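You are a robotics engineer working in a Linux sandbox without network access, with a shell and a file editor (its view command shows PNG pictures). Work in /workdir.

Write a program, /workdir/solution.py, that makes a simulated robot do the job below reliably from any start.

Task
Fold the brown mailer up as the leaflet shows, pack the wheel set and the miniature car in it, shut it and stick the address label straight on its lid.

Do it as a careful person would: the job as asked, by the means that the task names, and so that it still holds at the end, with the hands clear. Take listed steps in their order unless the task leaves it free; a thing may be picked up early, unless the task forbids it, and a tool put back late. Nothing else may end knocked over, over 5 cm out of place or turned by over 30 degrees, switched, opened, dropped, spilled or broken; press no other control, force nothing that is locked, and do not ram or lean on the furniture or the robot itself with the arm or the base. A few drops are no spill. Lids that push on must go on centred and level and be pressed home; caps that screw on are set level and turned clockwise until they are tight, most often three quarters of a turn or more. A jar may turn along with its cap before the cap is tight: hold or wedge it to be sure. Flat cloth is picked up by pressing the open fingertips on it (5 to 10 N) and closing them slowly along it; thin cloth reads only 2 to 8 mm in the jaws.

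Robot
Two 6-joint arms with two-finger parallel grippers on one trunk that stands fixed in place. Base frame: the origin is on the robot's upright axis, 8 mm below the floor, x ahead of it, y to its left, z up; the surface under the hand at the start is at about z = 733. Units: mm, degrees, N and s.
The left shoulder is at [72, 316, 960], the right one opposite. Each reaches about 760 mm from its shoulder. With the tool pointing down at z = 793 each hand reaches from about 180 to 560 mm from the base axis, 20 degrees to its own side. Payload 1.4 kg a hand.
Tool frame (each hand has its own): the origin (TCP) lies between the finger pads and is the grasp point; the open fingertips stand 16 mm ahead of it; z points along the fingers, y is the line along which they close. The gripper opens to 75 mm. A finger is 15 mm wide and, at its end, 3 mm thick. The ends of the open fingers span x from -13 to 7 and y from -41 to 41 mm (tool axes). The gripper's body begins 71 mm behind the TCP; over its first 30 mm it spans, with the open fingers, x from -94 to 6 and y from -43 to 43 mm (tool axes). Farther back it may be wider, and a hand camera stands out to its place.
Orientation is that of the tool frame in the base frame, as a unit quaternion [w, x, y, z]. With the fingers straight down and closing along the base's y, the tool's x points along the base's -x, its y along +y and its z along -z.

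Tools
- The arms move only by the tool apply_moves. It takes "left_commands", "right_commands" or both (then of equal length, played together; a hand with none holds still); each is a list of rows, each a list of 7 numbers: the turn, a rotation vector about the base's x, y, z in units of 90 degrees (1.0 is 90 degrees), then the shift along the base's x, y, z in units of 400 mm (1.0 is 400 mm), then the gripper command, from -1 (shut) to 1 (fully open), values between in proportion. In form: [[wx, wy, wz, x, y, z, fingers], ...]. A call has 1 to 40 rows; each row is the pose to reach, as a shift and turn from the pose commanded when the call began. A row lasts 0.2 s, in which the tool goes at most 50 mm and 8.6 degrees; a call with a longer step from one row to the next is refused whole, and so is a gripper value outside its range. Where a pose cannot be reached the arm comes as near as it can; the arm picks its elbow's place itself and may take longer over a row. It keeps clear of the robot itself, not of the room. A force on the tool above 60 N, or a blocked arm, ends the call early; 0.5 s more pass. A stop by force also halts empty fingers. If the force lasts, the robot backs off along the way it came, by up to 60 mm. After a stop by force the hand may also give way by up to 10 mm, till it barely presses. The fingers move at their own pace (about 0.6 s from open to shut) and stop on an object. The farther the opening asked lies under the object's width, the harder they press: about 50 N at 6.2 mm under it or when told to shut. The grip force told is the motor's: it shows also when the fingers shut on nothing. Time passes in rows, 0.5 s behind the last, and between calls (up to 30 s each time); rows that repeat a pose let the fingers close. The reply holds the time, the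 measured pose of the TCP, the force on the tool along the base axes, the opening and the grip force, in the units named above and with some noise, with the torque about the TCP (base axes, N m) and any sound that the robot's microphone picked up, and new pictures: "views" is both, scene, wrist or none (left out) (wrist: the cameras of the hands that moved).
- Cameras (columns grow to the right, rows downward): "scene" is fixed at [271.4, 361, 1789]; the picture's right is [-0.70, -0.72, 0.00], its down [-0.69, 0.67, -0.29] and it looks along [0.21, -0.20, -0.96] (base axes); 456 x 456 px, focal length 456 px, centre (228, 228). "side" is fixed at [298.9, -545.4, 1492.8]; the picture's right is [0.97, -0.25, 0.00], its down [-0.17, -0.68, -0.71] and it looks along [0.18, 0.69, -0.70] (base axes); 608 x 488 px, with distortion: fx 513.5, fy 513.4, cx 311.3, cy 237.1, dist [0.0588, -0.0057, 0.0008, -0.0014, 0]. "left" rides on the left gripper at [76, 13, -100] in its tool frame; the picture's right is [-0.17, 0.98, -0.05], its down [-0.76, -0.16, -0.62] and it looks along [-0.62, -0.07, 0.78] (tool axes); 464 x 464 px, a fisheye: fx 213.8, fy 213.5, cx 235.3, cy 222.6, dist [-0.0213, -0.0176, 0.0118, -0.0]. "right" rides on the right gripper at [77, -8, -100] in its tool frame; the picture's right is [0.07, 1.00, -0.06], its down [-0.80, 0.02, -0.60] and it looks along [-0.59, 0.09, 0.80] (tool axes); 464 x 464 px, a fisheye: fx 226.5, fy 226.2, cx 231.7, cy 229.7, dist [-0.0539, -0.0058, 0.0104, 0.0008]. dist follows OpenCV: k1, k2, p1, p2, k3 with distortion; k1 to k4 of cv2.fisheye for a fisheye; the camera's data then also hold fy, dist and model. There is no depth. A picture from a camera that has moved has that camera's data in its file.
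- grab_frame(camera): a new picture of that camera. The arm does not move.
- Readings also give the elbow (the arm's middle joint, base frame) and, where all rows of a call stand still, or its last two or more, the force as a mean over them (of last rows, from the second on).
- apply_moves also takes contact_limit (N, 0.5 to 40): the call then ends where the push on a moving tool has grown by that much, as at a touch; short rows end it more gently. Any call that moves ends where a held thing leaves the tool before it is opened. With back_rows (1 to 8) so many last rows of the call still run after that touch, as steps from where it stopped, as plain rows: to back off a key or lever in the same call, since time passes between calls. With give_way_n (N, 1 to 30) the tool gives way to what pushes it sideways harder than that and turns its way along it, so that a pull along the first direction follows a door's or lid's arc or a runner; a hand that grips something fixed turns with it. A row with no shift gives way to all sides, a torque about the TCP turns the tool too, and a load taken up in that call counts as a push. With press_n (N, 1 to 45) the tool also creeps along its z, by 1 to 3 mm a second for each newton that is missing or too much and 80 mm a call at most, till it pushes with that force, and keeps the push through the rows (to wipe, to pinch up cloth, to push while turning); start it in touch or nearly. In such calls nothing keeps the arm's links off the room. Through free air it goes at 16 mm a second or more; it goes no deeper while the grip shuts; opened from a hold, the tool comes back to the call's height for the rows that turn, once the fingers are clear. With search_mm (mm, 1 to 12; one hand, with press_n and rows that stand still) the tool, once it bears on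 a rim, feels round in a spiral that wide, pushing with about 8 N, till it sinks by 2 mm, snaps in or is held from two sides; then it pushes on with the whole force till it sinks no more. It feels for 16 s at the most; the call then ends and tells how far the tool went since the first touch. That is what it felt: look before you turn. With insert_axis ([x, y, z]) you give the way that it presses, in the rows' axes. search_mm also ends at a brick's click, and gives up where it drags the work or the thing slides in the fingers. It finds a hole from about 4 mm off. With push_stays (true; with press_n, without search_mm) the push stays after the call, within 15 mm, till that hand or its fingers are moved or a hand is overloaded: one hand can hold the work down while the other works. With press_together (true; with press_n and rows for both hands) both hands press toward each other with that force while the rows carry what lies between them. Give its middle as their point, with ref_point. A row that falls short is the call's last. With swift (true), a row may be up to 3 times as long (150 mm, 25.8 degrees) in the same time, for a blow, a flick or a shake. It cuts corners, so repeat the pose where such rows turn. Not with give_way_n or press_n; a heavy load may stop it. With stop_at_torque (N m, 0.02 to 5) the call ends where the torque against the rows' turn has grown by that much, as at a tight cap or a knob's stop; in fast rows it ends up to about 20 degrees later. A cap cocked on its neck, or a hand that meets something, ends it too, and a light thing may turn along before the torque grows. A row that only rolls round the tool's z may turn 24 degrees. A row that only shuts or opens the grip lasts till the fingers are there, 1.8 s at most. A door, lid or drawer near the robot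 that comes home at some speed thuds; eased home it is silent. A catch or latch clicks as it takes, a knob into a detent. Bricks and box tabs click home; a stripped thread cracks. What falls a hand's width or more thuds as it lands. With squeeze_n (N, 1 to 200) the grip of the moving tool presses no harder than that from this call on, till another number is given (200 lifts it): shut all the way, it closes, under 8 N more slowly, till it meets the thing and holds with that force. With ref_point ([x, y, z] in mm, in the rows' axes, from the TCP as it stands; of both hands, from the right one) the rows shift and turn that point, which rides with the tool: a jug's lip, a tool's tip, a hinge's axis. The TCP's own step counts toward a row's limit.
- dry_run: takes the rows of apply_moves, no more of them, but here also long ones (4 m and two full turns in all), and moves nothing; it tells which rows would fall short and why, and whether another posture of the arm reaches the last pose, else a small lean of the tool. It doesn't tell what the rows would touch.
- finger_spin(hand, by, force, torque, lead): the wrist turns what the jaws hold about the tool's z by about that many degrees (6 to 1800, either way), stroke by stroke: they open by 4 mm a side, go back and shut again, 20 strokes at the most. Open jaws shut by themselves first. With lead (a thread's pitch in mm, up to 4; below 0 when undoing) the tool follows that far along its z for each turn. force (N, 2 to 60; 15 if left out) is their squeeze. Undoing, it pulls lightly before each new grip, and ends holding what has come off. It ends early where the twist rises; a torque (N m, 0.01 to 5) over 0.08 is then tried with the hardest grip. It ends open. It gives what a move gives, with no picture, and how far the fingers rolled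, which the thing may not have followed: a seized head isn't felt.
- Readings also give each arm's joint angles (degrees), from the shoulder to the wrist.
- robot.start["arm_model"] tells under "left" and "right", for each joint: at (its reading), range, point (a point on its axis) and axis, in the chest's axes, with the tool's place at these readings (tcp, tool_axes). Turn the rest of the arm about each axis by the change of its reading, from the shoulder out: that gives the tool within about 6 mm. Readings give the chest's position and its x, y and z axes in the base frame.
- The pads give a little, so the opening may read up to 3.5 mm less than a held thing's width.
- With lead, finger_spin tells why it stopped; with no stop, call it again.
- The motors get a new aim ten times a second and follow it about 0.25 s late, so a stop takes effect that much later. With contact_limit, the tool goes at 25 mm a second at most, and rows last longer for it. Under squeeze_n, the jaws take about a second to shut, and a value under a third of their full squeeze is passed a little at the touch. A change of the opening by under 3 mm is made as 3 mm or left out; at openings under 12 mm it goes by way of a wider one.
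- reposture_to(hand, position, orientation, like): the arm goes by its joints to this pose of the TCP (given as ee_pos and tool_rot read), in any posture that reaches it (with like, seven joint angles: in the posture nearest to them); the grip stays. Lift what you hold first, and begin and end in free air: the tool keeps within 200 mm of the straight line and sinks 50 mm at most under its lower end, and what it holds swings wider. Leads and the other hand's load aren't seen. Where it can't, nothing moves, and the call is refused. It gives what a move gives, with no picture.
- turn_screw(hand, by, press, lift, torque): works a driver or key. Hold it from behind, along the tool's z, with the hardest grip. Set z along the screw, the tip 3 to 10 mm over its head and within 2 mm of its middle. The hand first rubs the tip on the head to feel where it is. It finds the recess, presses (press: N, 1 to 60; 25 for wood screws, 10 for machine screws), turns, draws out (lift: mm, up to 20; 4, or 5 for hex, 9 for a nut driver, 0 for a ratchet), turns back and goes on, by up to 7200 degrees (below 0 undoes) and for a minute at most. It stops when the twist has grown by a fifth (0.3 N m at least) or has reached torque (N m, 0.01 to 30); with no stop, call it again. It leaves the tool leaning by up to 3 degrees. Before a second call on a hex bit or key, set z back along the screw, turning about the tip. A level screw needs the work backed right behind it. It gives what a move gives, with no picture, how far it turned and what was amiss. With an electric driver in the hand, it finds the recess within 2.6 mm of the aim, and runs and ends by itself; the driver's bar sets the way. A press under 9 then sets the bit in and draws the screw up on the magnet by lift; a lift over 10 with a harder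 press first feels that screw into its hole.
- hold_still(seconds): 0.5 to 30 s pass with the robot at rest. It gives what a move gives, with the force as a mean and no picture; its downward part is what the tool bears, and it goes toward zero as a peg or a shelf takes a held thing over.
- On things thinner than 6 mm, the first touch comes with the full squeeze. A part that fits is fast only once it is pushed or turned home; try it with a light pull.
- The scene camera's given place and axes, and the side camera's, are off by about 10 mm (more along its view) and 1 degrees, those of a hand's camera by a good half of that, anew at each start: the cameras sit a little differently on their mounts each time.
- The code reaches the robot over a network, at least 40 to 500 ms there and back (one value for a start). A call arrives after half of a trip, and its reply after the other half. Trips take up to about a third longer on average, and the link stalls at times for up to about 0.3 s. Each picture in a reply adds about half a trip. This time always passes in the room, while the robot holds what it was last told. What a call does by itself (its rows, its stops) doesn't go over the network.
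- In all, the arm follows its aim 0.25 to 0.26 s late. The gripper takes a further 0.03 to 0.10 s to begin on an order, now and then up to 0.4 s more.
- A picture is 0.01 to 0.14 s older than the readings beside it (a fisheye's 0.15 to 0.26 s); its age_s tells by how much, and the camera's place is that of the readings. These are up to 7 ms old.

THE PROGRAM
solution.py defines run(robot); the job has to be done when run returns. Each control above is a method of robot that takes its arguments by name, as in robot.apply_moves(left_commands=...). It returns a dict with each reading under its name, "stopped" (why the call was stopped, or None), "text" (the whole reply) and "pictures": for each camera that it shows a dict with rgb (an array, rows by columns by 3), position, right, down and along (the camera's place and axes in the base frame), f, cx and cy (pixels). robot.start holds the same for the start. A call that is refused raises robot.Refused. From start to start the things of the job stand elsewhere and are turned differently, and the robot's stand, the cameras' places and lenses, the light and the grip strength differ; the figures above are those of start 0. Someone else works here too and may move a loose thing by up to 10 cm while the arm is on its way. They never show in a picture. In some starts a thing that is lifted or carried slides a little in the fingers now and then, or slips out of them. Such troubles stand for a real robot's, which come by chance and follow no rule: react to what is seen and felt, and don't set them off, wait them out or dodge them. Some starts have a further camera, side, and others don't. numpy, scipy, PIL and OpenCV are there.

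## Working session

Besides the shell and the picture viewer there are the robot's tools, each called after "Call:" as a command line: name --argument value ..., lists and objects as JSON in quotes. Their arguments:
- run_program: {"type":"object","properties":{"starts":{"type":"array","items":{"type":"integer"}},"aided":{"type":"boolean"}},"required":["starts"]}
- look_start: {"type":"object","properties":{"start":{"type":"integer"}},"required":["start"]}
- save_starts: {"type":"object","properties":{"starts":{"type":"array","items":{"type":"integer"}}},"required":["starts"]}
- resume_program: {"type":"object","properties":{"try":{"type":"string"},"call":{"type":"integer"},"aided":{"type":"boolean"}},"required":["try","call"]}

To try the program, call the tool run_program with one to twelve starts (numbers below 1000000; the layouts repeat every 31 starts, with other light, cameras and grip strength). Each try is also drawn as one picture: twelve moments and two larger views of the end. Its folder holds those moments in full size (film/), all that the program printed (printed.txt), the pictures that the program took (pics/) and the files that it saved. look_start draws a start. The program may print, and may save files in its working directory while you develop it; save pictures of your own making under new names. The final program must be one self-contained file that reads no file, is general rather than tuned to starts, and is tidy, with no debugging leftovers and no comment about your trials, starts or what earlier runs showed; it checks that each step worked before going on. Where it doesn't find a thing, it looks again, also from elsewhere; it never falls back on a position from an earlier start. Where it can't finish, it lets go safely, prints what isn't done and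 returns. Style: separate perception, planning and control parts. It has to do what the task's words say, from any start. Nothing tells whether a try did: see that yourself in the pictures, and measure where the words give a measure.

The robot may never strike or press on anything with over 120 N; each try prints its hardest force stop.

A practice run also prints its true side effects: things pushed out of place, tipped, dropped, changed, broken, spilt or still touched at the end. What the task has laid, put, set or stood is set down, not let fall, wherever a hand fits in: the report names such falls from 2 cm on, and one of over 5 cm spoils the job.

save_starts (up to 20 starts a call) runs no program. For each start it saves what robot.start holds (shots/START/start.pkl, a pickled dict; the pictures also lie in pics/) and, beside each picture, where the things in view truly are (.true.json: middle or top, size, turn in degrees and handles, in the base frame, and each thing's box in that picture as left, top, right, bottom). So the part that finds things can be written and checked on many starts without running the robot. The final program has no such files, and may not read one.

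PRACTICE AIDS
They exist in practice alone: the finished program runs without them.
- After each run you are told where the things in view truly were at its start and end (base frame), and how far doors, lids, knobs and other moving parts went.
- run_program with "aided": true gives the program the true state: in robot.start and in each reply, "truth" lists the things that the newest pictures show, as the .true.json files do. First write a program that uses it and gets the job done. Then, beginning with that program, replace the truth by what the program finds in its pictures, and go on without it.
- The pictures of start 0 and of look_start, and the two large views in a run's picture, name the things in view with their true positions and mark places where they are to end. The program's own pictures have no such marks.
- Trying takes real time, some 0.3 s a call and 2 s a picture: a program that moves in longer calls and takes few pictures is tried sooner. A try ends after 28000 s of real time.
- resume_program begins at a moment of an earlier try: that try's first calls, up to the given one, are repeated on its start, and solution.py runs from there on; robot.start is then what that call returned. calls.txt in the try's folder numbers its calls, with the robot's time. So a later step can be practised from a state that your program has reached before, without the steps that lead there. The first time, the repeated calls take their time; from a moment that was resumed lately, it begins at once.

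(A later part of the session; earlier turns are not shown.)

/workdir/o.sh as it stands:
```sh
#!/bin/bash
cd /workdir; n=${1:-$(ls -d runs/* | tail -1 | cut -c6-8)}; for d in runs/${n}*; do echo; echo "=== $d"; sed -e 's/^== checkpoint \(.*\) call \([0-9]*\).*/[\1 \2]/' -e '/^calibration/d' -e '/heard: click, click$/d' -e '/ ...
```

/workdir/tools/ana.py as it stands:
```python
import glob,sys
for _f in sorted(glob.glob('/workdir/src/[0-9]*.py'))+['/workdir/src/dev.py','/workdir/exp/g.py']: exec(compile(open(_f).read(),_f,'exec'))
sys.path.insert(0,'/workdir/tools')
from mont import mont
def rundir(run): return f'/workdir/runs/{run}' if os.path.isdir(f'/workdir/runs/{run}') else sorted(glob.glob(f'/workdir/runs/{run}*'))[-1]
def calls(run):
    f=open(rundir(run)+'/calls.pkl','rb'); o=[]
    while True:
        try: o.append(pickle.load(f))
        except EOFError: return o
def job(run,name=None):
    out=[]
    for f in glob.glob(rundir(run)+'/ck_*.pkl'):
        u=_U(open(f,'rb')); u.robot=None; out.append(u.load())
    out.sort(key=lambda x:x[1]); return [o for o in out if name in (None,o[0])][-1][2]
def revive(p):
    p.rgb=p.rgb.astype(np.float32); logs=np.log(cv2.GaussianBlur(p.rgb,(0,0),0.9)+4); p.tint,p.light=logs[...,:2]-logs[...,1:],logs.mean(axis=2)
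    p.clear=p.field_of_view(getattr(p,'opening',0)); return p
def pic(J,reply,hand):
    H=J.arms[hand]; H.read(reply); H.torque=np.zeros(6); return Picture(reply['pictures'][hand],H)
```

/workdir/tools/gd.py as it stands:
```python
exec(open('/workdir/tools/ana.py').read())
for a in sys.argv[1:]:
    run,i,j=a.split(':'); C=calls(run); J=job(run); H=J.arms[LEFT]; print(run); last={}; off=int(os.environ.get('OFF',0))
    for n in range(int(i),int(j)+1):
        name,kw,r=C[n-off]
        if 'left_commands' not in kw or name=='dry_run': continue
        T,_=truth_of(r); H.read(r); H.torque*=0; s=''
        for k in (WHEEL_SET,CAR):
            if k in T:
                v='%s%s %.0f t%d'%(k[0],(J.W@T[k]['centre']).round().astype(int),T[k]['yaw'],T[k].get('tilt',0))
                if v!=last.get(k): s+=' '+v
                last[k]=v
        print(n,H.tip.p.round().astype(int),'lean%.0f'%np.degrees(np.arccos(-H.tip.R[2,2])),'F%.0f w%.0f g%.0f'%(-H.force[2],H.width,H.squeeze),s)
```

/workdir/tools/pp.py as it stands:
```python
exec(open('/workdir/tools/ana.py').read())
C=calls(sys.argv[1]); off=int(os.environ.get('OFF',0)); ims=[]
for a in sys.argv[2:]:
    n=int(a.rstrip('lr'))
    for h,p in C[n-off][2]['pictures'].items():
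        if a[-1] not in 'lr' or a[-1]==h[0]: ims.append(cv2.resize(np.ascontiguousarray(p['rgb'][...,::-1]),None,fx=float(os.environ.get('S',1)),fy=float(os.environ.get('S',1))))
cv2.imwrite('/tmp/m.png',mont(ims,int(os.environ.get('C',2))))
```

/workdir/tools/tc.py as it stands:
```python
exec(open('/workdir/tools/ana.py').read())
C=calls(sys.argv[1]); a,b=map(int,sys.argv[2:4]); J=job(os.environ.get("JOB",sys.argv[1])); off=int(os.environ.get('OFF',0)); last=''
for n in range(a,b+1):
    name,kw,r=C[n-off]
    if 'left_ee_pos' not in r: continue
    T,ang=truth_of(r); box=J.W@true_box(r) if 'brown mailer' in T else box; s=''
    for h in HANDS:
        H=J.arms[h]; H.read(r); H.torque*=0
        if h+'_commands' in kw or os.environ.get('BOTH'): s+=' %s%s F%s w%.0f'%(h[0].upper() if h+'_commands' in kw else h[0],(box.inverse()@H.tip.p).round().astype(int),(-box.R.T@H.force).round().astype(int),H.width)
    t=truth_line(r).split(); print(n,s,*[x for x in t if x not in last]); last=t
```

Call:
run_program --starts '[94,96,98,99,102,104,105,108]' --aided true

```text
start 94: the program ran to its end; ended at 1376 s after 558 calls; force stops 0; side effects: none; picture: runs/114_start94/film.png
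truly, at the start (base frame, mm): brown mailer middle [363.0, 183.0, 727.0], turned 138.0 degrees; wheel set middle [241.0, 414.0, 734.0], turned 87.0 degrees; brown mailer inside top [360.0, 180.0, 729.0], turned 138.0 degrees; miniature car middle [379.0, 397.0, 735.0], turned -36.0 degrees; address label middle [514.0, -137.0, 801.0], turned -84.0 degrees; brown mailer lid middle [249.0, 59.0, 727.0], turned to -0.0 degrees (shut 90.0, open 0.0); brown mailer tuck flap middle [195.0, 0.0, 727.0], turned to -0.0 degrees (shut 90.0, open 0.0); brown mailer left lid wing middle [323.0, -9.0, 727.0], turned to 0.0 degrees (shut 90.0, open 0.0); brown mailer back wall middle [305.0, 121.0, 727.0], turned to -0.0 degrees (shut 90.0, open 0.0); brown mailer left back ear middle [386.0, 48.0, 727.0], turned to 0.0 degrees (shut 90.0, open 0.0); brown mailer right lid wing middle [175.0, 127.0, 727.0], turned to 0.0 degrees (shut 90.0, open 0.0); brown mailer right front ear middle [339.0, 318.0, 727.0], turned to -0.0 degrees (shut 90.0, open 0.0); brown mailer right inner wall middle [223.0, 311.0, 727.0], turned to 0.0 degrees (shut 90.0, open 0.0); brown mailer right wall top middle [248.0, 288.0, 727.0], turned to 0.0 degrees (shut 90.0, open 0.0); brown mailer right outer wall middle [274.0, 264.0, 727.0], turned to -0.0 degrees (shut 90.0, open 0.0); brown mailer right back ear middle [226.0, 195.0, 727.0], turned to 0.0 degrees (shut 90.0, open 0.0)
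truly, at the end (base frame, mm): brown mailer middle [403.0, 107.0, 727.0], turned -92.0 degrees; wheel set middle [400.0, 84.0, 737.0], turned -3.0 degrees; brown mailer inside top [407.0, 107.0, 729.0], turned -92.0 degrees; miniature car middle [403.0, 144.0, 738.0], turned -2.0 degrees; address label middle [402.0, 105.0, 789.0], turned -92.0 degrees; lemon jelly jar middle [389.0, -557.0, 758.0], turned -49.0 degrees; cherry jelly jar middle [404.0, -641.0, 758.0], turned -83.0 degrees; grape jelly jar middle [478.0, -542.0, 758.0], turned -100.0 degrees; mint jelly jar middle [492.0, -626.0, 758.0], turned -32.0 degrees; brown mailer left wall top middle [407.0, 193.0, 790.0], turned to 89.4 degrees (shut 90.0, open 0.0); brown mailer left front ear middle [376.0, 194.0, 758.0], turned to 89.6 degrees (shut 90.0, open 0.0); brown mailer left outer wall middle [407.0, 196.0, 759.0], turned to 89.6 degrees (shut 90.0, open 0.0); brown mailer left inner wall middle [407.0, 189.0, 759.0], turned to 90.0 degrees (shut 90.0, open 0.0); brown mailer left lid wing middle [408.0, 183.0, 765.0], turned to 92.7 degrees (shut 90.0, open 0.0); brown mailer left back ear middle [436.0, 191.0, 757.0], turned to 89.5 degrees (shut 90.0, open 0.0); peach jelly jar middle [584.0, -458.0, 758.0], turned -79.0 degrees
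truly, parts that move: brown mailer lid turns from 90 (shut) to 0 (open) degrees: -0 at the start, -30.5 to 91.5 on the way, 91.4 at the end; brown mailer tuck flap turns from 90 (shut) to 0 (open) degrees: -0 at the start, -56.9 to 116.8 on the way, 88.2 at the end; brown mailer left lid wing turns from 90 (shut) to 0 (open) degrees: 0 at the start, -5.8 to 159.7 on the way, 92.7 at the end; brown mailer back wall turns from 90 (shut) to 0 (open) degrees: -0 at the start, -0 to 149.2 on the way, 91.2 at the end; brown mailer left back ear turns from 90 (shut) to 0 (open) degrees: 0 at the start, -36.8 to 168.9 on the way, 89.5 at the end; brown mailer right lid wing turns from 90 (shut) to 0 (open) degrees: 0 at the start, -1.3 to 160.8 on the way, 93.6 at the end; brown mailer right front ear turns from 90 (shut) to 0 (open) degrees: -0 at the start, -67.6 to 172 on the way, 90 at the end; brown mailer right inner wall turns from 90 (shut) to 0 (open) degrees: 0 at the start, -0.1 to 136.2 on the way, 90.1 at the end

start 96: the program ran to its end; ended at 942 s after 345 calls; force stops 1, the hardest at 60 N; side effects: none; picture: runs/114_start96/film.png
truly, at the start (base frame, mm): brown mailer middle [505.0, -25.0, 730.0], turned 13.0 degrees; wheel set middle [537.0, 382.0, 737.0], turned -73.0 degrees; brown mailer inside top [504.0, -21.0, 732.0], turned 13.0 degrees; miniature car middle [674.0, 226.0, 738.0], turned -24.0 degrees; address label middle [567.0, -339.0, 804.0], turned -70.0 degrees; brown mailer left inner wall middle [321.0, -69.0, 730.0], turned to -0.0 degrees (shut 90.0, open 0.0); brown mailer left wall top middle [354.0, -61.0, 730.0], turned to -0.0 degrees (shut 90.0, open 0.0); brown mailer left outer wall middle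 [388.0, -53.0, 730.0], turned to -0.0 degrees (shut 90.0, open 0.0); brown mailer left front ear middle [418.0, -132.0, 730.0], turned to -0.0 degrees (shut 90.0, open 0.0); brown mailer left lid wing middle [368.0, 116.0, 730.0], turned to 0.0 degrees (shut 90.0, open 0.0); brown mailer left back ear middle [380.0, 31.0, 730.0], turned to 0.0 degrees (shut 90.0, open 0.0); brown mailer tuck flap middle [448.0, 216.0, 730.0], turned to -0.0 degrees (shut 90.0, open 0.0); brown mailer front wall middle [524.0, -108.0, 730.0], turned to 0.0 degrees (shut 90.0, open 0.0); brown mailer lid middle [466.0, 139.0, 730.0], turned to -0.0 degrees (shut 90.0, open 0.0); brown mailer back wall middle [485.0, 58.0, 730.0], turned to -0.0 degrees (shut 90.0, open 0.0); brown mailer right lid wing middle [563.0, 162.0, 730.0], turned to 0.0 degrees (shut 90.0, open 0.0)
truly, at the end (base frame, mm): brown mailer middle [444.0, 3.0, 730.0], turned -90.0 degrees; wheel set middle [537.0, 382.0, 737.0], turned -73.0 degrees; brown mailer inside top [448.0, 3.0, 732.0], turned -90.0 degrees; miniature car middle [674.0, 226.0, 738.0], turned -24.0 degrees; address label middle [567.0, -339.0, 804.0], turned -70.0 degrees; crate cover middle [63.0, 792.0, 807.0], its own corners [[-166.0, 468.0, 809.0], [331.0, 516.0, 808.0], [292.0, 1114.0, 808.0], [-206.0, 1066.0, 808.0]], 100% lying open; lemon jelly jar middle [486.0, -707.0, 761.0], turned -54.0 degrees
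truly, parts that move: brown mailer left inner wall turns from 90 (shut) to 0 (open) degrees: -0 at the start, -0.5 to 135.4 on the way, 90 at the end; brown mailer left wall top turns from 90 (shut) to 0 (open) degrees: -0 at the start, -0 to 91.6 on the way, 89.4 at the end; brown mailer left outer wall turns from 90 (shut) to 0 (open) degrees: -0 at the start, -0.1 to 90.6 on the way, 89.6 at the end; brown mailer left front ear turns from 90 (shut) to 0 (open) degrees: -0 at the start, -73.6 to 172 on the way, 89.5 at the end; brown mailer left lid wing turns from 90 (shut) to 0 (open) degrees: 0 at the start, 0 to 0.5 on the way, 0.5 at the end; brown mailer left back ear turns from 90 (shut) to 0 (open) degrees: 0 at the start, -51.9 to 167.3 on the way, 89.5 at the end; brown mailer tuck flap turns from 90 (shut) to 0 (open) degrees: -0 at the start, -55.6 to 41.9 on the way, -15 at the end; brown mailer front wall turns from 90 (shut) to 0 (open) degrees: 0 at the start, 0 to 159.7 on the way, 89.3 at the end

start 98: the program ran to its end; ended at 1382 s after 534 calls; force stops 0; side effects: none; picture: runs/114_start98/film.png
truly, at the start (base frame, mm): brown mailer middle [388.0, 44.0, 722.0], turned -102.0 degrees; wheel set middle [570.0, 194.0, 730.0], turned -36.0 degrees; brown mailer inside top [392.0, 44.0, 723.0], turned -102.0 degrees; miniature car middle [314.0, 295.0, 730.0], turned -91.0 degrees; address label middle [550.0, -240.0, 796.0], turned -88.0 degrees; brown mailer right inner wall middle [349.0, -141.0, 722.0], turned to 0.0 degrees (shut 90.0, open 0.0); brown mailer right wall top middle [356.0, -107.0, 722.0], turned to 0.0 degrees (shut 90.0, open 0.0); brown mailer right outer wall middle [363.0, -73.0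, 722.0], turned to -0.0 degrees (shut 90.0, open 0.0); brown mailer right front ear middle [284.0, -45.0, 722.0], turned to -0.0 degrees (shut 90.0, open 0.0); brown mailer left front ear middle [329.0, 168.0, 722.0], turned to -0.0 degrees (shut 90.0, open 0.0); brown mailer right back ear middle [447.0, -79.0, 722.0], turned to 0.0 degrees (shut 90.0, open 0.0); brown mailer front wall middle [305.0, 62.0, 722.0], turned to 0.0 degrees (shut 90.0, open 0.0); brown mailer left outer wall middle [413.0, 162.0, 722.0], turned to -0.0 degrees (shut 90.0, open 0.0); brown mailer left wall top middle [420.0, 196.0, 722.0], turned to 0.0 degrees (shut 90.0, open 0.0); brown mailer left inner wall middle [427.0, 229.0, 722.0], turned to 0.0 degrees (shut 90.0, open 0.0); brown mailer back wall middle [471.0, 27.0, 722.0], turned to -0.0 degrees (shut 90.0, open 0.0)
truly, at the end (base frame, mm): brown mailer middle [428.0, 86.0, 722.0], turned -92.0 degrees; wheel set middle [423.0, 65.0, 733.0], turned -1.0 degrees; brown mailer inside top [432.0, 86.0, 723.0], turned -92.0 degrees; miniature car middle [421.0, 123.0, 733.0], turned -1.0 degrees; address label middle [428.0, 87.0, 784.0], turned -91.0 degrees; lemon jelly jar middle [348.0, -677.0, 752.0], turned -58.0 degrees; grape jelly jar middle [438.0, -675.0, 752.0], turned -109.0 degrees; cherry jelly jar middle [351.0, -762.0, 752.0], turned -92.0 degrees; mint jelly jar middle [440.0, -760.0, 752.0], turned -41.0 degrees; jelly jar lid middle [529.0, -692.0, 726.0], turned -89.0 degrees; brown mailer left wall top middle [431.0, 171.0, 785.0], turned to 90.6 degrees (shut 90.0, open 0.0); brown mailer left front ear middle [401.0, 172.0, 752.0], turned to 89.5 degrees (shut 90.0, open 0.0); brown mailer left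 outer wall middle [431.0, 175.0, 754.0], turned to 89.6 degrees (shut 90.0, open 0.0); brown mailer left inner wall middle [431.0, 167.0, 754.0], turned to 88.8 degrees (shut 90.0, open 0.0); brown mailer left lid wing middle [432.0, 161.0, 760.0], turned to 93.8 degrees (shut 90.0, open 0.0)
truly, parts that move: brown mailer right inner wall turns from 90 (shut) to 0 (open) degrees: 0 at the start, -0.3 to 107.6 on the way, 88.8 at the end; brown mailer right wall top turns from 90 (shut) to 0 (open) degrees: 0 at the start, -2.6 to 97.6 on the way, 90.5 at the end; brown mailer right outer wall turns from 90 (shut) to 0 (open) degrees: -0 at the start, -0.1 to 90.6 on the way, 89.6 at the end; brown mailer right front ear turns from 90 (shut) to 0 (open) degrees: -0 at the start, -71.7 to 171.9 on the way, 89.6 at the end; brown mailer left front ear turns from 90 (shut) to 0 (open) degrees: -0 at the start, -71.7 to 172 on the way, 89.5 at the end; brown mailer right back ear turns from 90 (shut) to 0 (open) degrees: 0 at the start, -48.8 to 170.8 on the way, 89.6 at the end; brown mailer front wall turns from 90 (shut) to 0 (open) degrees: 0 at the start, 0 to 159.2 on the way, 89.3 at the end; brown mailer left outer wall turns from 90 (shut) to 0 (open) degrees: -0 at the start, -0.1 to 90.7 on the way, 89.6 at the end

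start 99: the program ran to its end; ended at 1240 s after 484 calls; force stops 0; side effects: none; picture: runs/114_start99/film.png
truly, at the start (base frame, mm): brown mailer middle [502.0, -43.0, 728.0], turned 12.0 degrees; wheel set middle [430.0, 364.0, 735.0], turned -134.0 degrees; brown mailer inside top [502.0, -39.0, 729.0], turned 12.0 degrees; miniature car middle [316.0, 298.0, 736.0], turned -117.0 degrees; address label middle [560.0, -313.0, 801.0], turned -107.0 degrees; brown mailer left inner wall middle [317.0, -81.0, 728.0], turned to 0.0 degrees (shut 90.0, open 0.0); brown mailer left wall top middle [351.0, -74.0, 728.0], turned to 0.0 degrees (shut 90.0, open 0.0); brown mailer left outer wall middle [385.0, -67.0, 728.0], turned to -0.0 degrees (shut 90.0, open 0.0); brown mailer left front ear middle [413.0, -147.0, 728.0], turned to -0.0 degrees (shut 90.0, open 0.0); brown mailer left back ear middle [379.0, 17.0, 728.0], turned to 0.0 degrees (shut 90.0, open 0.0); brown mailer left lid wing middle [370.0, 102.0, 728.0], turned to 0.0 degrees (shut 90.0, open 0.0); brown mailer lid middle [468.0, 122.0, 728.0], turned to -0.0 degrees (shut 90.0, open 0.0); brown mailer front wall middle [520.0, -126.0, 728.0], turned to 0.0 degrees (shut 90.0, open 0.0); brown mailer tuck flap middle [452.0, 200.0, 728.0], turned to -0.0 degrees (shut 90.0, open 0.0); brown mailer back wall middle [485.0, 40.0, 728.0], turned to -0.0 degrees (shut 90.0, open 0.0); brown mailer right lid wing middle [566.0, 143.0, 728.0], turned to 0.0 degrees (shut 90.0, open 0.0)
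truly, at the end (base frame, mm): brown mailer middle [404.0, 89.0, 728.0], turned -90.0 degrees; wheel set middle [397.0, 69.0, 738.0], turned 180.0 degrees; brown mailer inside top [408.0, 89.0, 729.0], turned -90.0 degrees; miniature car middle [393.0, 126.0, 739.0], turned 179.0 degrees; address label middle [403.0, 89.0, 790.0], turned -90.0 degrees; lemon jelly jar middle [430.0, -716.0, 758.0], turned -55.0 degrees; crate cover middle [26.0, 789.0, 805.0], its own corners [[-207.0, 468.0, 807.0], [291.0, 509.0, 805.0], [259.0, 1108.0, 805.0], [-239.0, 1067.0, 805.0]], 100% lying open; brown mailer left wall top middle [404.0, 174.0, 791.0], turned to 90.8 degrees (shut 90.0, open 0.0); brown mailer left front ear middle [374.0, 174.0, 758.0], turned to 89.9 degrees (shut 90.0, open 0.0); grape jelly jar middle [520.0, -710.0, 758.0], turned -106.0 degrees; cherry jelly jar middle [436.0, -801.0, 758.0], turned -89.0 degrees; brown mailer left outer wall middle [404.0, 178.0, 759.0], turned to 89.6 degrees (shut 90.0, open 0.0); brown mailer left inner wall middle [404.0, 171.0, 760.0], turned to 88.6 degrees (shut 90.0, open 0.0); brown mailer left lid wing middle [406.0, 165.0, 765.0], turned to 93.5 degrees (shut 90.0, open 0.0); peach jelly jar middle [591.0, -597.0, 758.0], turned -19.0 degrees; brown mailer left back ear middle [434.0, 174.0, 757.0], turned to 89.6 degrees (shut 90.0, open 0.0)
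truly, parts that move: brown mailer left inner wall turns from 90 (shut) to 0 (open) degrees: 0 at the start, -0.5 to 111.3 on the way, 88.6 at the end; brown mailer left wall top turns from 90 (shut) to 0 (open) degrees: 0 at the start, 0 to 92.2 on the way, 90.8 at the end; brown mailer left outer wall turns from 90 (shut) to 0 (open) degrees: -0 at the start, -0.1 to 90.6 on the way, 89.6 at the end; brown mailer left front ear turns from 90 (shut) to 0 (open) degrees: -0 at the start, -72.8 to 172 on the way, 89.9 at the end; brown mailer left back ear turns from 90 (shut) to 0 (open) degrees: 0 at the start, -64.8 to 167.3 on the way, 89.6 at the end; brown mailer left lid wing turns from 90 (shut) to 0 (open) degrees: 0 at the start, -5.5 to 160.9 on the way, 93.5 at the end; brown mailer lid turns from 90 (shut) to 0 (open) degrees: -0 at the start, -20.1 to 91.5 on the way, 91.5 at the end; brown mailer front wall turns from 90 (shut) to 0 (open) degrees: 0 at the start, 0 to 159.5 on the way, 89.3 at the end

start 102: the program ran to its end; ended at 1275 s after 474 calls; force stops 0; side effects: none; picture: runs/114_start102/film.png
truly, at the start (base frame, mm): brown mailer middle [429.0, 6.0, 728.0], turned -118.0 degrees; wheel set middle [565.0, 249.0, 736.0], turned 174.0 degrees; brown mailer inside top [432.0, 5.0, 730.0], turned -118.0 degrees; miniature car middle [377.0, 276.0, 737.0], turned 66.0 degrees; address label middle [524.0, -388.0, 802.0], turned -67.0 degrees; brown mailer left front ear middle [406.0, 142.0, 728.0], turned to -0.0 degrees (shut 90.0, open 0.0); brown mailer right inner wall middle [340.0, -161.0, 728.0], turned to 0.0 degrees (shut 90.0, open 0.0); brown mailer right wall top middle [356.0, -130.0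, 728.0], turned to 0.0 degrees (shut 90.0, open 0.0); brown mailer right outer wall middle [373.0, -99.0, 728.0], turned to -0.0 degrees (shut 90.0, open 0.0); brown mailer right front ear middle [304.0, -50.0, 728.0], turned to -0.0 degrees (shut 90.0, open 0.0); brown mailer left wall top middle [502.0, 143.0, 728.0], turned to 0.0 degrees (shut 90.0, open 0.0); brown mailer left inner wall middle [518.0, 173.0, 728.0], turned to 0.0 degrees (shut 90.0, open 0.0); brown mailer left outer wall middle [485.0, 112.0, 728.0], turned to -0.0 degrees (shut 90.0, open 0.0); brown mailer front wall middle [354.0, 46.0, 728.0], turned to 0.0 degrees (shut 90.0, open 0.0); brown mailer right back ear middle [452.0, -129.0, 728.0], turned to 0.0 degrees (shut 90.0, open 0.0); brown mailer left back ear middle [554.0, 63.0, 728.0], turned to 0.0 degrees (shut 90.0, open 0.0)
truly, at the end (base frame, mm): brown mailer middle [399.0, 95.0, 728.0], turned -89.0 degrees; wheel set middle [399.0, 73.0, 739.0], turned -178.0 degrees; brown mailer inside top [403.0, 95.0, 730.0], turned -89.0 degrees; miniature car middle [397.0, 131.0, 740.0], turned 0.0 degrees; address label middle [399.0, 95.0, 791.0], turned -89.0 degrees; lemon jelly jar middle [247.0, -729.0, 759.0], turned -69.0 degrees; grape jelly jar middle [335.0, -744.0, 759.0], turned -120.0 degrees; peach jelly jar middle [434.0, -700.0, 759.0], turned -86.0 degrees; crate cover middle [203.0, 829.0, 806.0], its own corners [[-98.0, 570.0, 807.0], [396.0, 495.0, 806.0], [504.0, 1085.0, 806.0], [10.0, 1160.0, 806.0]], 100% lying open; cherry jelly jar middle [233.0, -813.0, 759.0], turned -103.0 degrees; brown mailer left wall top middle [397.0, 180.0, 792.0], turned to 89.3 degrees (shut 90.0, open 0.0); mint jelly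 jar middle [321.0, -828.0, 759.0], turned -52.0 degrees; brown mailer left front ear middle [367.0, 180.0, 759.0], turned to 89.6 degrees (shut 90.0, open 0.0); jelly jar lid middle [421.0, -779.0, 733.0], turned -100.0 degrees; label feeder middle [563.0, -371.0, 764.0], turned -67.0 degrees; brown mailer left outer wall middle [397.0, 184.0, 760.0], turned to 89.6 degrees (shut 90.0, open 0.0)
truly, parts that move: brown mailer left front ear turns from 90 (shut) to 0 (open) degrees: -0 at the start, -73.7 to 172 on the way, 89.6 at the end; brown mailer right inner wall turns from 90 (shut) to 0 (open) degrees: 0 at the start, 0 to 120.5 on the way, 88.7 at the end; brown mailer right wall top turns from 90 (shut) to 0 (open) degrees: 0 at the start, -0.1 to 91.8 on the way, 90.6 at the end; brown mailer right outer wall turns from 90 (shut) to 0 (open) degrees: -0 at the start, -0.1 to 90.7 on the way, 89.6 at the end; brown mailer right front ear turns from 90 (shut) to 0 (open) degrees: -0 at the start, -73.7 to 172 on the way, 89.5 at the end; brown mailer left wall top turns from 90 (shut) to 0 (open) degrees: 0 at the start, 0 to 91.6 on the way, 89.3 at the end; brown mailer left inner wall turns from 90 (shut) to 0 (open) degrees: 0 at the start, -0.5 to 132.4 on the way, 90.1 at the end; brown mailer left outer wall turns from 90 (shut) to 0 (open) degrees: -0 at the start, -0.1 to 90.6 on the way, 89.6 at the end

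start 104: the program ran to its end; ended at 1477 s after 566 calls; force stops 0; side effects: none; picture: runs/114_start104/film.png
truly, at the start (base frame, mm): brown mailer middle [360.0, -154.0, 720.0], turned -109.0 degrees; wheel set middle [396.0, 145.0, 728.0], turned 57.0 degrees; brown mailer inside top [363.0, -155.0, 721.0], turned -109.0 degrees; miniature car middle [509.0, 190.0, 729.0], turned -18.0 degrees; address label middle [409.0, -500.0, 794.0], turned -131.0 degrees; brown mailer right outer wall middle [321.0, -267.0, 720.0], turned to -0.0 degrees (shut 90.0, open 0.0); brown mailer right wall top middle [310.0, -300.0, 720.0], turned to 0.0 degrees (shut 90.0, open 0.0); brown mailer right front ear middle [245.0, -229.0, 720.0], turned to -0.0 degrees (shut 90.0, open 0.0); brown mailer right back ear middle [404.0, -283.0, 720.0], turned to 0.0 degrees (shut 90.0, open 0.0); brown mailer right inner wall middle [298.0, -332.0, 720.0], turned to 0.0 degrees (shut 90.0, open 0.0); brown mailer front wall middle [280.0, -126.0, 720.0], turned to 0.0 degrees (shut 90.0, open 0.0); brown mailer back wall middle [440.0, -181.0, 720.0], turned to -0.0 degrees (shut 90.0, open 0.0); brown mailer right lid wing middle [487.0, -303.0, 720.0], turned to 0.0 degrees (shut 90.0, open 0.0); brown mailer lid middle [519.0, -208.0, 720.0], turned to -0.0 degrees (shut 90.0, open 0.0); brown mailer left front ear middle [316.0, -24.0, 720.0], turned to -0.0 degrees (shut 90.0, open 0.0); brown mailer left outer wall middle [399.0, -40.0, 720.0], turned to -0.0 degrees (shut 90.0, open 0.0)
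truly, at the end (base frame, mm): brown mailer middle [411.0, 84.0, 720.0], turned -92.0 degrees; wheel set middle [411.0, 62.0, 731.0], turned 178.0 degrees; brown mailer inside top [415.0, 84.0, 721.0], turned -92.0 degrees; miniature car middle [409.0, 121.0, 732.0], turned -3.0 degrees; address label middle [411.0, 83.0, 782.0], turned -92.0 degrees; label feeder middle [441.0, -528.0, 756.0], turned -131.0 degrees; lemon jelly jar middle [218.0, -753.0, 750.0], turned -90.0 degrees; grape jelly jar middle [303.0, -754.0, 750.0], turned -148.0 degrees; crate cover middle [191.0, 800.0, 797.0], its own corners [[-117.0, 550.0, 799.0], [375.0, 461.0, 797.0], [499.0, 1048.0, 797.0], [7.0, 1137.0, 798.0]], 100% lying open; peach jelly jar middle [418.0, -745.0, 750.0], turned -52.0 degrees; cherry jelly jar middle [177.0, -842.0, 750.0], turned -104.0 degrees; jelly jar lid middle [366.0, -812.0, 724.0], turned -101.0 degrees; mint jelly jar middle [265.0, -859.0, 750.0], turned -53.0 degrees; brown mailer left wall top middle [415.0, 169.0, 783.0], turned to 90.3 degrees (shut 90.0, open 0.0); brown mailer left front ear middle [384.0, 170.0, 750.0], turned to 89.5 degrees (shut 90.0, open 0.0); brown mailer left outer wall middle [415.0, 172.0, 752.0], turned to 89.6 degrees (shut 90.0, open 0.0)
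truly, parts that move: brown mailer right outer wall turns from 90 (shut) to 0 (open) degrees: -0 at the start, -0.1 to 90.6 on the way, 89.6 at the end; brown mailer right wall top turns from 90 (shut) to 0 (open) degrees: 0 at the start, 0 to 90.4 on the way, 89 at the end; brown mailer right front ear turns from 90 (shut) to 0 (open) degrees: -0 at the start, -73.5 to 172 on the way, 89.8 at the end; brown mailer right back ear turns from 90 (shut) to 0 (open) degrees: 0 at the start, -53.9 to 169.7 on the way, 89.9 at the end; brown mailer right inner wall turns from 90 (shut) to 0 (open) degrees: 0 at the start, 0 to 138.3 on the way, 90.3 at the end; brown mailer front wall turns from 90 (shut) to 0 (open) degrees: 0 at the start, 0 to 159.7 on the way, 89.2 at the end; brown mailer back wall turns from 90 (shut) to 0 (open) degrees: -0 at the start, -0.1 to 153.7 on the way, 91.2 at the end; brown mailer right lid wing turns from 90 (shut) to 0 (open) degrees: 0 at the start, -1.5 to 160.9 on the way, 93.7 at the end

start 105: the program ran to its end; ended at 1339 s after 522 calls; force stops 0; side effects: none; picture: runs/114_start105/film.png
truly, at the start (base frame, mm): brown mailer middle [364.0, 28.0, 731.0], turned -102.0 degrees; wheel set middle [583.0, 153.0, 739.0], turned 135.0 degrees; brown mailer inside top [368.0, 27.0, 732.0], turned -102.0 degrees; miniature car middle [521.0, 295.0, 739.0], turned 24.0 degrees; address label middle [413.0, -444.0, 805.0], turned -90.0 degrees; brown mailer left front ear middle [305.0, 152.0, 731.0], turned to -0.0 degrees (shut 90.0, open 0.0); brown mailer left outer wall middle [389.0, 145.0, 731.0], turned to -0.0 degrees (shut 90.0, open 0.0); brown mailer front wall middle [281.0, 46.0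, 731.0], turned to 0.0 degrees (shut 90.0, open 0.0); brown mailer left wall top middle [397.0, 180.0, 731.0], turned to 0.0 degrees (shut 90.0, open 0.0); brown mailer right wall top middle [331.0, -123.0, 731.0], turned to 0.0 degrees (shut 90.0, open 0.0); brown mailer right outer wall middle [338.0, -89.0, 731.0], turned to -0.0 degrees (shut 90.0, open 0.0); brown mailer right inner wall middle [324.0, -157.0, 731.0], turned to 0.0 degrees (shut 90.0, open 0.0); brown mailer left inner wall middle [404.0, 213.0, 731.0], turned to 0.0 degrees (shut 90.0, open 0.0); brown mailer right front ear middle [259.0, -60.0, 731.0], turned to -0.0 degrees (shut 90.0, open 0.0); brown mailer right back ear middle [423.0, -96.0, 731.0], turned to 0.0 degrees (shut 90.0, open 0.0); brown mailer left back ear middle [468.0, 117.0, 731.0], turned to 0.0 degrees (shut 90.0, open 0.0)
truly, at the end (base frame, mm): brown mailer middle [412.0, 85.0, 731.0], turned -92.0 degrees; wheel set middle [410.0, 65.0, 742.0], turned 179.0 degrees; brown mailer inside top [416.0, 85.0, 732.0], turned -92.0 degrees; miniature car middle [411.0, 121.0, 742.0], turned -2.0 degrees; address label middle [410.0, 84.0, 793.0], turned -92.0 degrees; grape jelly jar middle [222.0, -689.0, 761.0], turned -124.0 degrees; lemon jelly jar middle [135.0, -667.0, 761.0], turned -73.0 degrees; peach jelly jar middle [389.0, -648.0, 761.0], turned -106.0 degrees; label feeder middle [456.0, -444.0, 767.0], turned -90.0 degrees; jelly jar lid middle [305.0, -731.0, 735.0], turned -104.0 degrees; mint jelly jar middle [201.0, -771.0, 761.0], turned -56.0 degrees; cherry jelly jar middle [114.0, -749.0, 761.0], turned -107.0 degrees; jelly jar lid middle [286.0, -803.0, 735.0], turned -104.0 degrees; brown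 mailer left wall top middle [414.0, 170.0, 794.0], turned to 91.4 degrees (shut 90.0, open 0.0); brown mailer left front ear middle [384.0, 171.0, 761.0], turned to 89.5 degrees (shut 90.0, open 0.0); crate cover middle [221.0, 889.0, 808.0], its own corners [[-101.0, 656.0, 810.0], [385.0, 541.0, 808.0], [542.0, 1120.0, 808.0], [55.0, 1236.0, 809.0]], 100% lying open
truly, parts that move: brown mailer left front ear turns from 90 (shut) to 0 (open) degrees: -0 at the start, -72.9 to 172 on the way, 89.5 at the end; brown mailer left outer wall turns from 90 (shut) to 0 (open) degrees: -0 at the start, -0.1 to 90.6 on the way, 89.6 at the end; brown mailer front wall turns from 90 (shut) to 0 (open) degrees: 0 at the start, 0 to 159.5 on the way, 89.3 at the end; brown mailer left wall top turns from 90 (shut) to 0 (open) degrees: 0 at the start, -2.1 to 98 on the way, 91.4 at the end; brown mailer right wall top turns from 90 (shut) to 0 (open) degrees: 0 at the start, 0 to 92.5 on the way, 91.4 at the end; brown mailer right outer wall turns from 90 (shut) to 0 (open) degrees: -0 at the start, -0.1 to 90.5 on the way, 89.6 at the end; brown mailer right inner wall turns from 90 (shut) to 0 (open) degrees: 0 at the start, -0.4 to 104.3 on the way, 87.9 at the end; brown mailer left inner wall turns from 90 (shut) to 0 (open) degrees: 0 at the start, -0.4 to 109.5 on the way, 87.9 at the end

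start 108: the program ran to its end; ended at 1342 s after 482 calls; force stops 0; side effects: none; picture: runs/114_start108/film.png
truly, at the start (base frame, mm): brown mailer middle [425.0, 127.0, 728.0], turned -52.0 degrees; wheel set middle [589.0, 448.0, 735.0], turned -33.0 degrees; brown mailer inside top [428.0, 130.0, 730.0], turned -52.0 degrees; miniature car middle [353.0, 408.0, 737.0], turned 24.0 degrees; address label middle [516.0, -210.0, 802.0], turned -79.0 degrees; brown mailer front wall middle [358.0, 75.0, 728.0], turned to 0.0 degrees (shut 90.0, open 0.0); brown mailer right front ear middle [426.0, -10.0, 728.0], turned to -0.0 degrees (shut 90.0, open 0.0); brown mailer left front ear middle [292.0, 160.0, 728.0], turned to -0.0 degrees (shut 90.0, open 0.0); brown mailer left inner wall middle [307.0, 275.0, 728.0], turned to 0.0 degrees (shut 90.0, open 0.0); brown mailer left wall top middle [329.0, 249.0, 728.0], turned to 0.0 degrees (shut 90.0, open 0.0); brown mailer left outer wall middle [350.0, 221.0, 728.0], turned to -0.0 degrees (shut 90.0, open 0.0); brown mailer right outer wall middle [499.0, 33.0, 728.0], turned to -0.0 degrees (shut 90.0, open 0.0); brown mailer left back ear middle [423.0, 264.0, 728.0], turned to 0.0 degrees (shut 90.0, open 0.0); brown mailer right wall top middle [521.0, 6.0, 728.0], turned to 0.0 degrees (shut 90.0, open 0.0); brown mailer right inner wall middle [542.0, -21.0, 728.0], turned to 0.0 degrees (shut 90.0, open 0.0); brown mailer left lid wing middle [495.0, 310.0, 728.0], turned to 0.0 degrees (shut 90.0, open 0.0)
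truly, at the end (base frame, mm): brown mailer middle [417.0, 98.0, 728.0], turned -88.0 degrees; wheel set middle [413.0, 74.0, 738.0], turned 1.0 degrees; brown mailer inside top [421.0, 99.0, 730.0], turned -88.0 degrees; miniature car middle [416.0, 132.0, 740.0], turned 0.0 degrees; address label middle [417.0, 100.0, 791.0], turned -88.0 degrees; brown mailer left wall top middle [415.0, 184.0, 791.0], turned to 90.2 degrees (shut 90.0, open 0.0); brown mailer left front ear middle [384.0, 183.0, 758.0], turned to 89.7 degrees (shut 90.0, open 0.0); brown mailer left outer wall middle [415.0, 187.0, 760.0], turned to 89.6 degrees (shut 90.0, open 0.0); brown mailer left inner wall middle [415.0, 180.0, 760.0], turned to 89.2 degrees (shut 90.0, open 0.0); brown mailer left lid wing middle [416.0, 174.0, 766.0], turned to 93.1 degrees (shut 90.0, open 0.0); brown mailer left back ear middle [444.0, 184.0, 758.0], turned to 89.6 degrees (shut 90.0, open 0.0)
truly, parts that move: brown mailer front wall turns from 90 (shut) to 0 (open) degrees: 0 at the start, 0 to 159.4 on the way, 89.3 at the end; brown mailer right front ear turns from 90 (shut) to 0 (open) degrees: -0 at the start, -72.6 to 160.6 on the way, 89.5 at the end; brown mailer left front ear turns from 90 (shut) to 0 (open) degrees: -0 at the start, -72.6 to 172 on the way, 89.7 at the end; brown mailer left inner wall turns from 90 (shut) to 0 (open) degrees: 0 at the start, -0.5 to 110.3 on the way, 89.2 at the end; brown mailer left wall top turns from 90 (shut) to 0 (open) degrees: 0 at the start, 0 to 95.9 on the way, 90.2 at the end; brown mailer left outer wall turns from 90 (shut) to 0 (open) degrees: -0 at the start, -0.2 to 90.6 on the way, 89.6 at the end; brown mailer right outer wall turns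 from 90 (shut) to 0 (open) degrees: -0 at the start, -0.1 to 90.5 on the way, 89.6 at the end; brown mailer left back ear turns from 90 (shut) to 0 (open) degrees: 0 at the start, -54.4 to 169.6 on the way, 89.6 at the end
```

```bash
cd /workdir && ./o.sh | grep -v 'l\[-15 \|^label r'
```

```text
=== runs/114_start102
table [330.1 427.4 728. ] -10 492.0 feeder [558.8 -369.8] -66 stations 420,40,10:1 420,0,-90:1 420,0,-90:3 420,0,-90:1 400,100,-90:3
[survey 20][slide_blank 89][prise_edges 117][back_wall 151]
 #162 r[42 -71 47] e[-10 -5 -6] F[5 2 1] w0 F=64
[front_wall 174][left_ears 222][left_wall 239][right_ears 273]
 #281 r[76 30 20] e[2 -8 -10] F[2 -1 -26] w28 
[right_wall 285][pack 321][crease_lid 374]
[shut 406]
label l [-0.1 -4.9 0.7] 0.87
[stick_label 424]
label l [0.4 1.5 -0.4] 1.00
[smooth_label 468]
=== runs/114_start104
table [284.1 384.5 720.6] -8 452.0 feeder [446.3 -525.6] -129 stations 420,40,10:1 420,0,-90:1 420,0,-90:1 420,0,-90:1 410,100,-90:2
[survey 20]
 #34 wheel [636. 290.] 180 [84. 50.] err [-7.6 0. ] 1
 #36 wheel [636. 290.] 178 [87. 51.] err [-7.5 0.1] -1
 #48 wheel [659. 292.] 180 [87. 51.] err [-9.1 0.1] 0
 #78 fit 0.33 [1 -14 0]
[slide_blank 111]
 #120 l[0 236 23] e[-8 -22 -20] F[-1 3 -38] w13 flap=3
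 #121 l[0 242 10] e[-6 -34 -9] F[-1 8 -27] w0 
[prise_edges 152][back_wall 186]
 #197 r[42 -71 47] e[-16 -5 -8] F[4 2 1] w0 F=62
[front_wall 210][left_ears 258]
 #276 l[-76 30 20] e[-3 -11 -12] F[0 0 -26] w28 
[left_wall 280][right_ears 314]
#318 stopped in row 9 (right hand): the held thing left the tool
[right_wall 339]
 #347 wheel [660. 292.] 180 [88. 52.] err [-8.4 0.1] 0
[pack 376][crease_lid 429]
[shut 498]
label l [-0. -6. -0.4] 0.90
[stick_label 516]
label l [1.1 0.8 0. ] 1.00
[smooth_label 560]
=== runs/114_start105
table [325.7 500.1 732.7] -20 496.0 feeder [446.6 -440.1] -87 stations 420,40,10:1 430,0,-90:0 380,140,-80:4 390,-60,-100:3 400,100,-90:3
[survey 20]
 #38 l[573 155 740] e[5 -2 10] F[0 0 -2] w75 
Backing off: the fingers came down on something
 #57 wheel [654. 308.] 180 [81. 46.] err [-7.8 -0.1] -1
[slide_blank 90]
 #101 l[0 245 10] e[-1 10 3] F[-1 -1 -7] w73 flap=11
 #113 r[-45 -72 25] e[-3 26 -21] F[3 -4 -33] w11 F=4
 #114 r[-45 -79 11] e[-4 38 -9] F[0 -7 -27] w0 
[prise_edges 131][back_wall 165]
 #176 r[42 -71 47] e[-14 -6 -9] F[8 3 0] w0 F=60
[front_wall 189]
 #214 l[-185 0 12] e[-11 -3 2] F[0 -1 -6] w75 lI=10
[left_ears 237][left_wall 263][right_ears 306]
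 #320 r[76 30 20] e[3 -8 -10] F[1 1 -26] w28 
[right_wall 324][pack 369][crease_lid 422]
[shut 454]
label l [1.5 -9.4 -0.4] 0.79
[stick_label 472]
label l [1.1 -1.1 0. ] 1.00
[smooth_label 516]
=== runs/114_start108
table [191.4 621.5 727.1] 13 480.0 feeder [557.1 -201.6] -78 stations 410,80,10:5 420,20,-90:1 400,140,-90:16 420,100,-80:7 410,100,-90:3
[survey 20]
 #40 fit 0.36 [41 3 1]
[slide_blank 73][prise_edges 101][back_wall 135]
 #146 r[42 -71 47] e[-15 -5 -8] F[5 2 1] w0 F=61
[front_wall 158][left_ears 206]
 #225 fit 0.74 [1 0 -1] rbe=-35(-27)
[left_wall 225]
#264 the right forearm leant on something, up to 7 N
[right_ears 268][right_wall 280][pack 325]
 #338 l[-35 85 149] e[3 -3 10] F[1 4 -3] w2 lW=-5 B=85 lid=-21 flap=112
[crease_lid 378]
#400 stopped in row 3 (left hand): the held thing left the tool
 #405 r[118 -25 100] e[3 0 -12] F[1 -2 1] w0 
[shut 414]
label l [2.6 -6.4 0. ] 0.87
[stick_label 432]
label l [-1.5 1.1 0.4] 1.00
[smooth_label 476]
=== runs/114_start94
table [55.7 538. 731. ] 13 480.0 feeder [562.8 -124. ] -84 stations 390,120,10:18 410,-80,-90:8 400,-120,-90:13 380,-60,-100:3 400,120,-90:3
[survey 20]
 #53 fit 0.52 [0 -4 -1]
[slide_blank 89]
#96 left hand out of reach (row 7: meet the robot's body; short by 3.0 mm and 1.0 degrees)
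 #117 r[-45 -72 25] e[-12 -2 -4] F[3 2 -36] w69 F=39
[prise_edges 122][back_wall 156]
#161 left hand out of reach (row 7: meet the robot's body; short by 5.0 mm and 1.0 degrees)
 #171 r[42 -71 47] e[-13 -4 -9] F[7 2 0] w0 F=60
[front_wall 183][left_ears 232][left_wall 253]
#275 right hand out of reach (row 9: meet the robot's body; short by 7.0 mm and 1.0 degrees)
#297 right hand out of reach (row 8: meet the other arm; short by 5.0 mm and 2.0 degrees)
[right_ears 308][right_wall 323][pack 368][crease_lid 421]
 #468 fit 0.81 [1 1 0] flap=69(64)
[shut 490]
label l [1.9 -1.1 0. ] 0.92
[stick_label 508]
label l [3. 0. 0.] 1.00
[smooth_label 552]
=== runs/114_start96
table [278.6 425.1 730.4] 5 476.0 feeder [606.7 -323.1] -69 stations 420,40,10:1 440,0,-90:0 440,0,-90:2 440,0,-90:0 410,100,-90:3
[survey 20][slide_blank 82][prise_edges 110][back_wall 144]
 #155 r[42 -71 47] e[-12 -6 -7] F[5 1 1] w0 F=61
[front_wall 167][left_ears 215][left_wall 235][right_ears 269][right_wall 283]
 #292 l[533 379 736] e[1 0 10] F[0 2 -5] w75 
Backing off: the fingers came down on something
Backing off: the fingers came down on something
#310 stopped in row 4 (left hand): the force on the tool passed its limit at 60 N (the readings are from after the stop)
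Backing off: stopped in row 4 (left hand): the force on the tool passed its limit at 60 N (the readings are from after the stop); the commanded pose i
Backing off: the fingers came down on something
Backing off: the fingers came down on something
Backing off: the fingers came down on something
pack_good | pick_up | tries | <run_path>.Failure: the wheel set could not be picked up

=== runs/114_start98
table [190.1 466. 725. ] 2 480.0 feeder [576.9 -241.9] -87 stations 400,20,10:1 430,0,-90:0 380,140,-80:5 390,-60,-100:3 410,100,-90:3
[survey 20][slide_blank 81]
 #92 l[0 245 10] e[-1 11 3] F[0 -1 -7] w73 flap=11
#104 stopped in row 6 (right hand): the arm was blocked (hand on something outside)
Backing off: stopped in row 6 (right hand): the arm was blocked (hand on something outside); the commanded pose is now the measured one
 #120 fit 0.82 [0 2 1] F=6(12)
[prise_edges 133][back_wall 167][front_wall 191]
 #216 l[-185 0 12] e[-10 -3 2] F[1 1 -8] w74 lI=9
[left_ears 239][left_wall 265]
 #291 r[185 0 12] e[11 -3 2] F[-1 1 -9] w74 rI=10
[right_ears 308]
 #318 r[85 30 30] e[-5 0 -3] F[0 0 0] w16 rI=95 rT=76 moved[0 0 0] t3
 #319 r[85 30 32] e[-4 0 -4] F[0 0 2] w15 rI=98 moved[0 0 0] t3
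 #320 r[85 30 34] e[-4 0 -6] F[1 -1 3] w14 rI=100 moved[0 0 0] t3
 #325 r[76 30 20] e[0 -10 -10] F[0 1 -26] w28 rT=92
[right_wall 329][pack 381][crease_lid 434]
[shut 466]
label l [0.7 -4.9 0. ] 0.87
[stick_label 484]
label l [-1.1 0.8 0.7] 1.00
[smooth_label 528]
=== runs/114_start99
table [245.5 424.2 728.4] 4 480.0 feeder [606.4 -324.7] -108 stations 420,40,10:1 450,20,-90:0 450,20,-90:3 450,20,-90:1 410,100,-90:3
[survey 20][slide_blank 94]
 #105 l[0 245 10] e[-3 11 4] F[-1 1 -8] w74 flap=12
[prise_edges 122][back_wall 156]
 #167 r[42 -71 47] e[-12 -5 -9] F[8 1 0] w0 F=59
[front_wall 180][left_ears 228][left_wall 248]
 #261 r[182 0 2] e[0 -1 0] F[0 2 -36] w74 moved[-6 2 1] t0
 #263 r[175 0 27] e[-8 4 -5] F[0 2 -37] w62 rI=37 moved[-9 3 1] t0
 #268 fit 0.79 [2 -1 0] rI=17(12)
[right_ears 282][right_wall 295][pack 331]
 #344 l[-35 85 149] e[3 -5 11] F[1 3 -3] w2 lW=-6 lid=-20 flap=113 B=85 moved[1 8 -1] t0
[crease_lid 384]
[shut 416]
label l [1.9 -4.1 0.4] 0.87
[stick_label 434]
label l [0.7 -1.1 0. ] 1.00
[smooth_label 478]
```

```bash
cd /workdir; python tools/gd.py 114_start96:289:312 114_start105:36:47 | grep -v "w0 g4\|lean0"; for s in "104 445 458" "94 437 450"; do set -- $s; echo == $1; python tools/tc.py 114_start$1 $2 $3 | sed -E 's/ (l|r)(be|fe|O|T|I)=[0-9]+//g' | grep ' L' | cut -c1-110; done; python tools/pp.py 114_start96 290
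```

```text
114_start96
291 [533 377 798] lean30 F-1 w75 g0 
292 [534 379 746] lean30 F-5 w75 g0 
293 [533 378 747] lean30 F1 w75 g0 
294 [533 378 746] lean30 F0 w75 g0 
295 [533 379 857] lean30 F1 w75 g0 
300 [532 377 799] lean30 F0 w75 g0 
301 [532 378 745] lean30 F-3 w75 g0 
302 [531 378 746] lean29 F-0 w75 g0 
303 [531 378 746] lean29 F-0 w75 g0 
304 [530 377 858] lean29 F2 w75 g0 
309 [533 377 798] lean30 F-0 w75 g0 
310 [531 377 748] lean30 F0 w75 g0 
311 [533 377 747] lean30 F-0 w75 g0 
312 [533 377 747] lean30 F-1 w75 g0 
114_start105
36 [500 168 941] lean18 F1 w0 g38  w[574 154 740] 135 t0 m[513 368 740] 9 t0
37 [571 153 800] lean30 F0 w75 g0 
38 [578 152 751] lean31 F-2 w75 g0  w[580 208 740] 131 t0
39 [578 152 752] lean31 F-0 w75 g0 
40 [578 151 752] lean31 F-0 w75 g0 
41 [577 151 862] lean31 F1 w75 g0 
45 [502 171 940] lean17 F-0 w0 g37 
46 [577 206 801] lean30 F-1 w75 g0 
47 [579 206 743] lean30 F-0 w75 g0 
== 104
445  L[-15  45 208] F[1 3 0] w61 box [411, 84, 720] -92 t0 B=90 F=91 flap=68 lW=93 rW=94
446  L[-15  22 145] F[-1 -2 -2] w55 lid=9 flap=102
447  L[-15   7 136] F[-1 -2 -3] w51 lid=17 flap=103
448  L[-14   2 130] F[ 0 -4 -6] w51 lid=21 flap=104
449  L[-14 -13 110] F[ 0  0 -5] w50 lid=41 flap=106
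450  L[-14 -21  98] F[ 0  0 -6] w50 lid=53 flap=102
451  L[-14 -23  89] F[  5   8 -16] w52 lid=59
452  L[-14 -45  68] F[-1 -3 -4] w75 lid=84 flap=66
453  L[-14 -44  62] F[ 0  0 -8] w75 lid=85 flap=60
454  L[-17 -50  56] F[  0   1 -17] w75 lid=86 flap=48
458  L[-13 -42  73] F[ 0 -1  0] w75 lid=76 flap=55
== 94
437  L[-12  42 206] F[1 4 2] w61 box [403, 107, 727] -92 t0 B=90 F=91 flap=68 lW=93 rW=94
438  L[-12  24 147] F[-1 -1 -2] w56 lid=8 flap=103
439  L[-12   8 135] F[-1 -1 -3] w51 lid=16 flap=107
440  L[-12   4 129] F[ 1 -3 -7] w51 lid=20 flap=109
441  L[-12 -12 111] F[ 1 -1 -6] w50 lid=40
442  L[-13 -24  94] F[ 0 -1 -4] w50 lid=58 flap=101
443  L[-15 -31  73] F[-1  3 -3] w51 lid=78 flap=84
444  L[-14 -46  68] F[-1 -2 -5] w75 lid=85 flap=62
445  L[-14 -46  62] F[  0   2 -11] w75 lid=86 flap=52
446  L[-16 -51  56] F[  0   4 -22] w75 lid=87 flap=41
450  L[-13 -43  70] F[ 0  0 -2] w75 106, lid=80 flap=54
```

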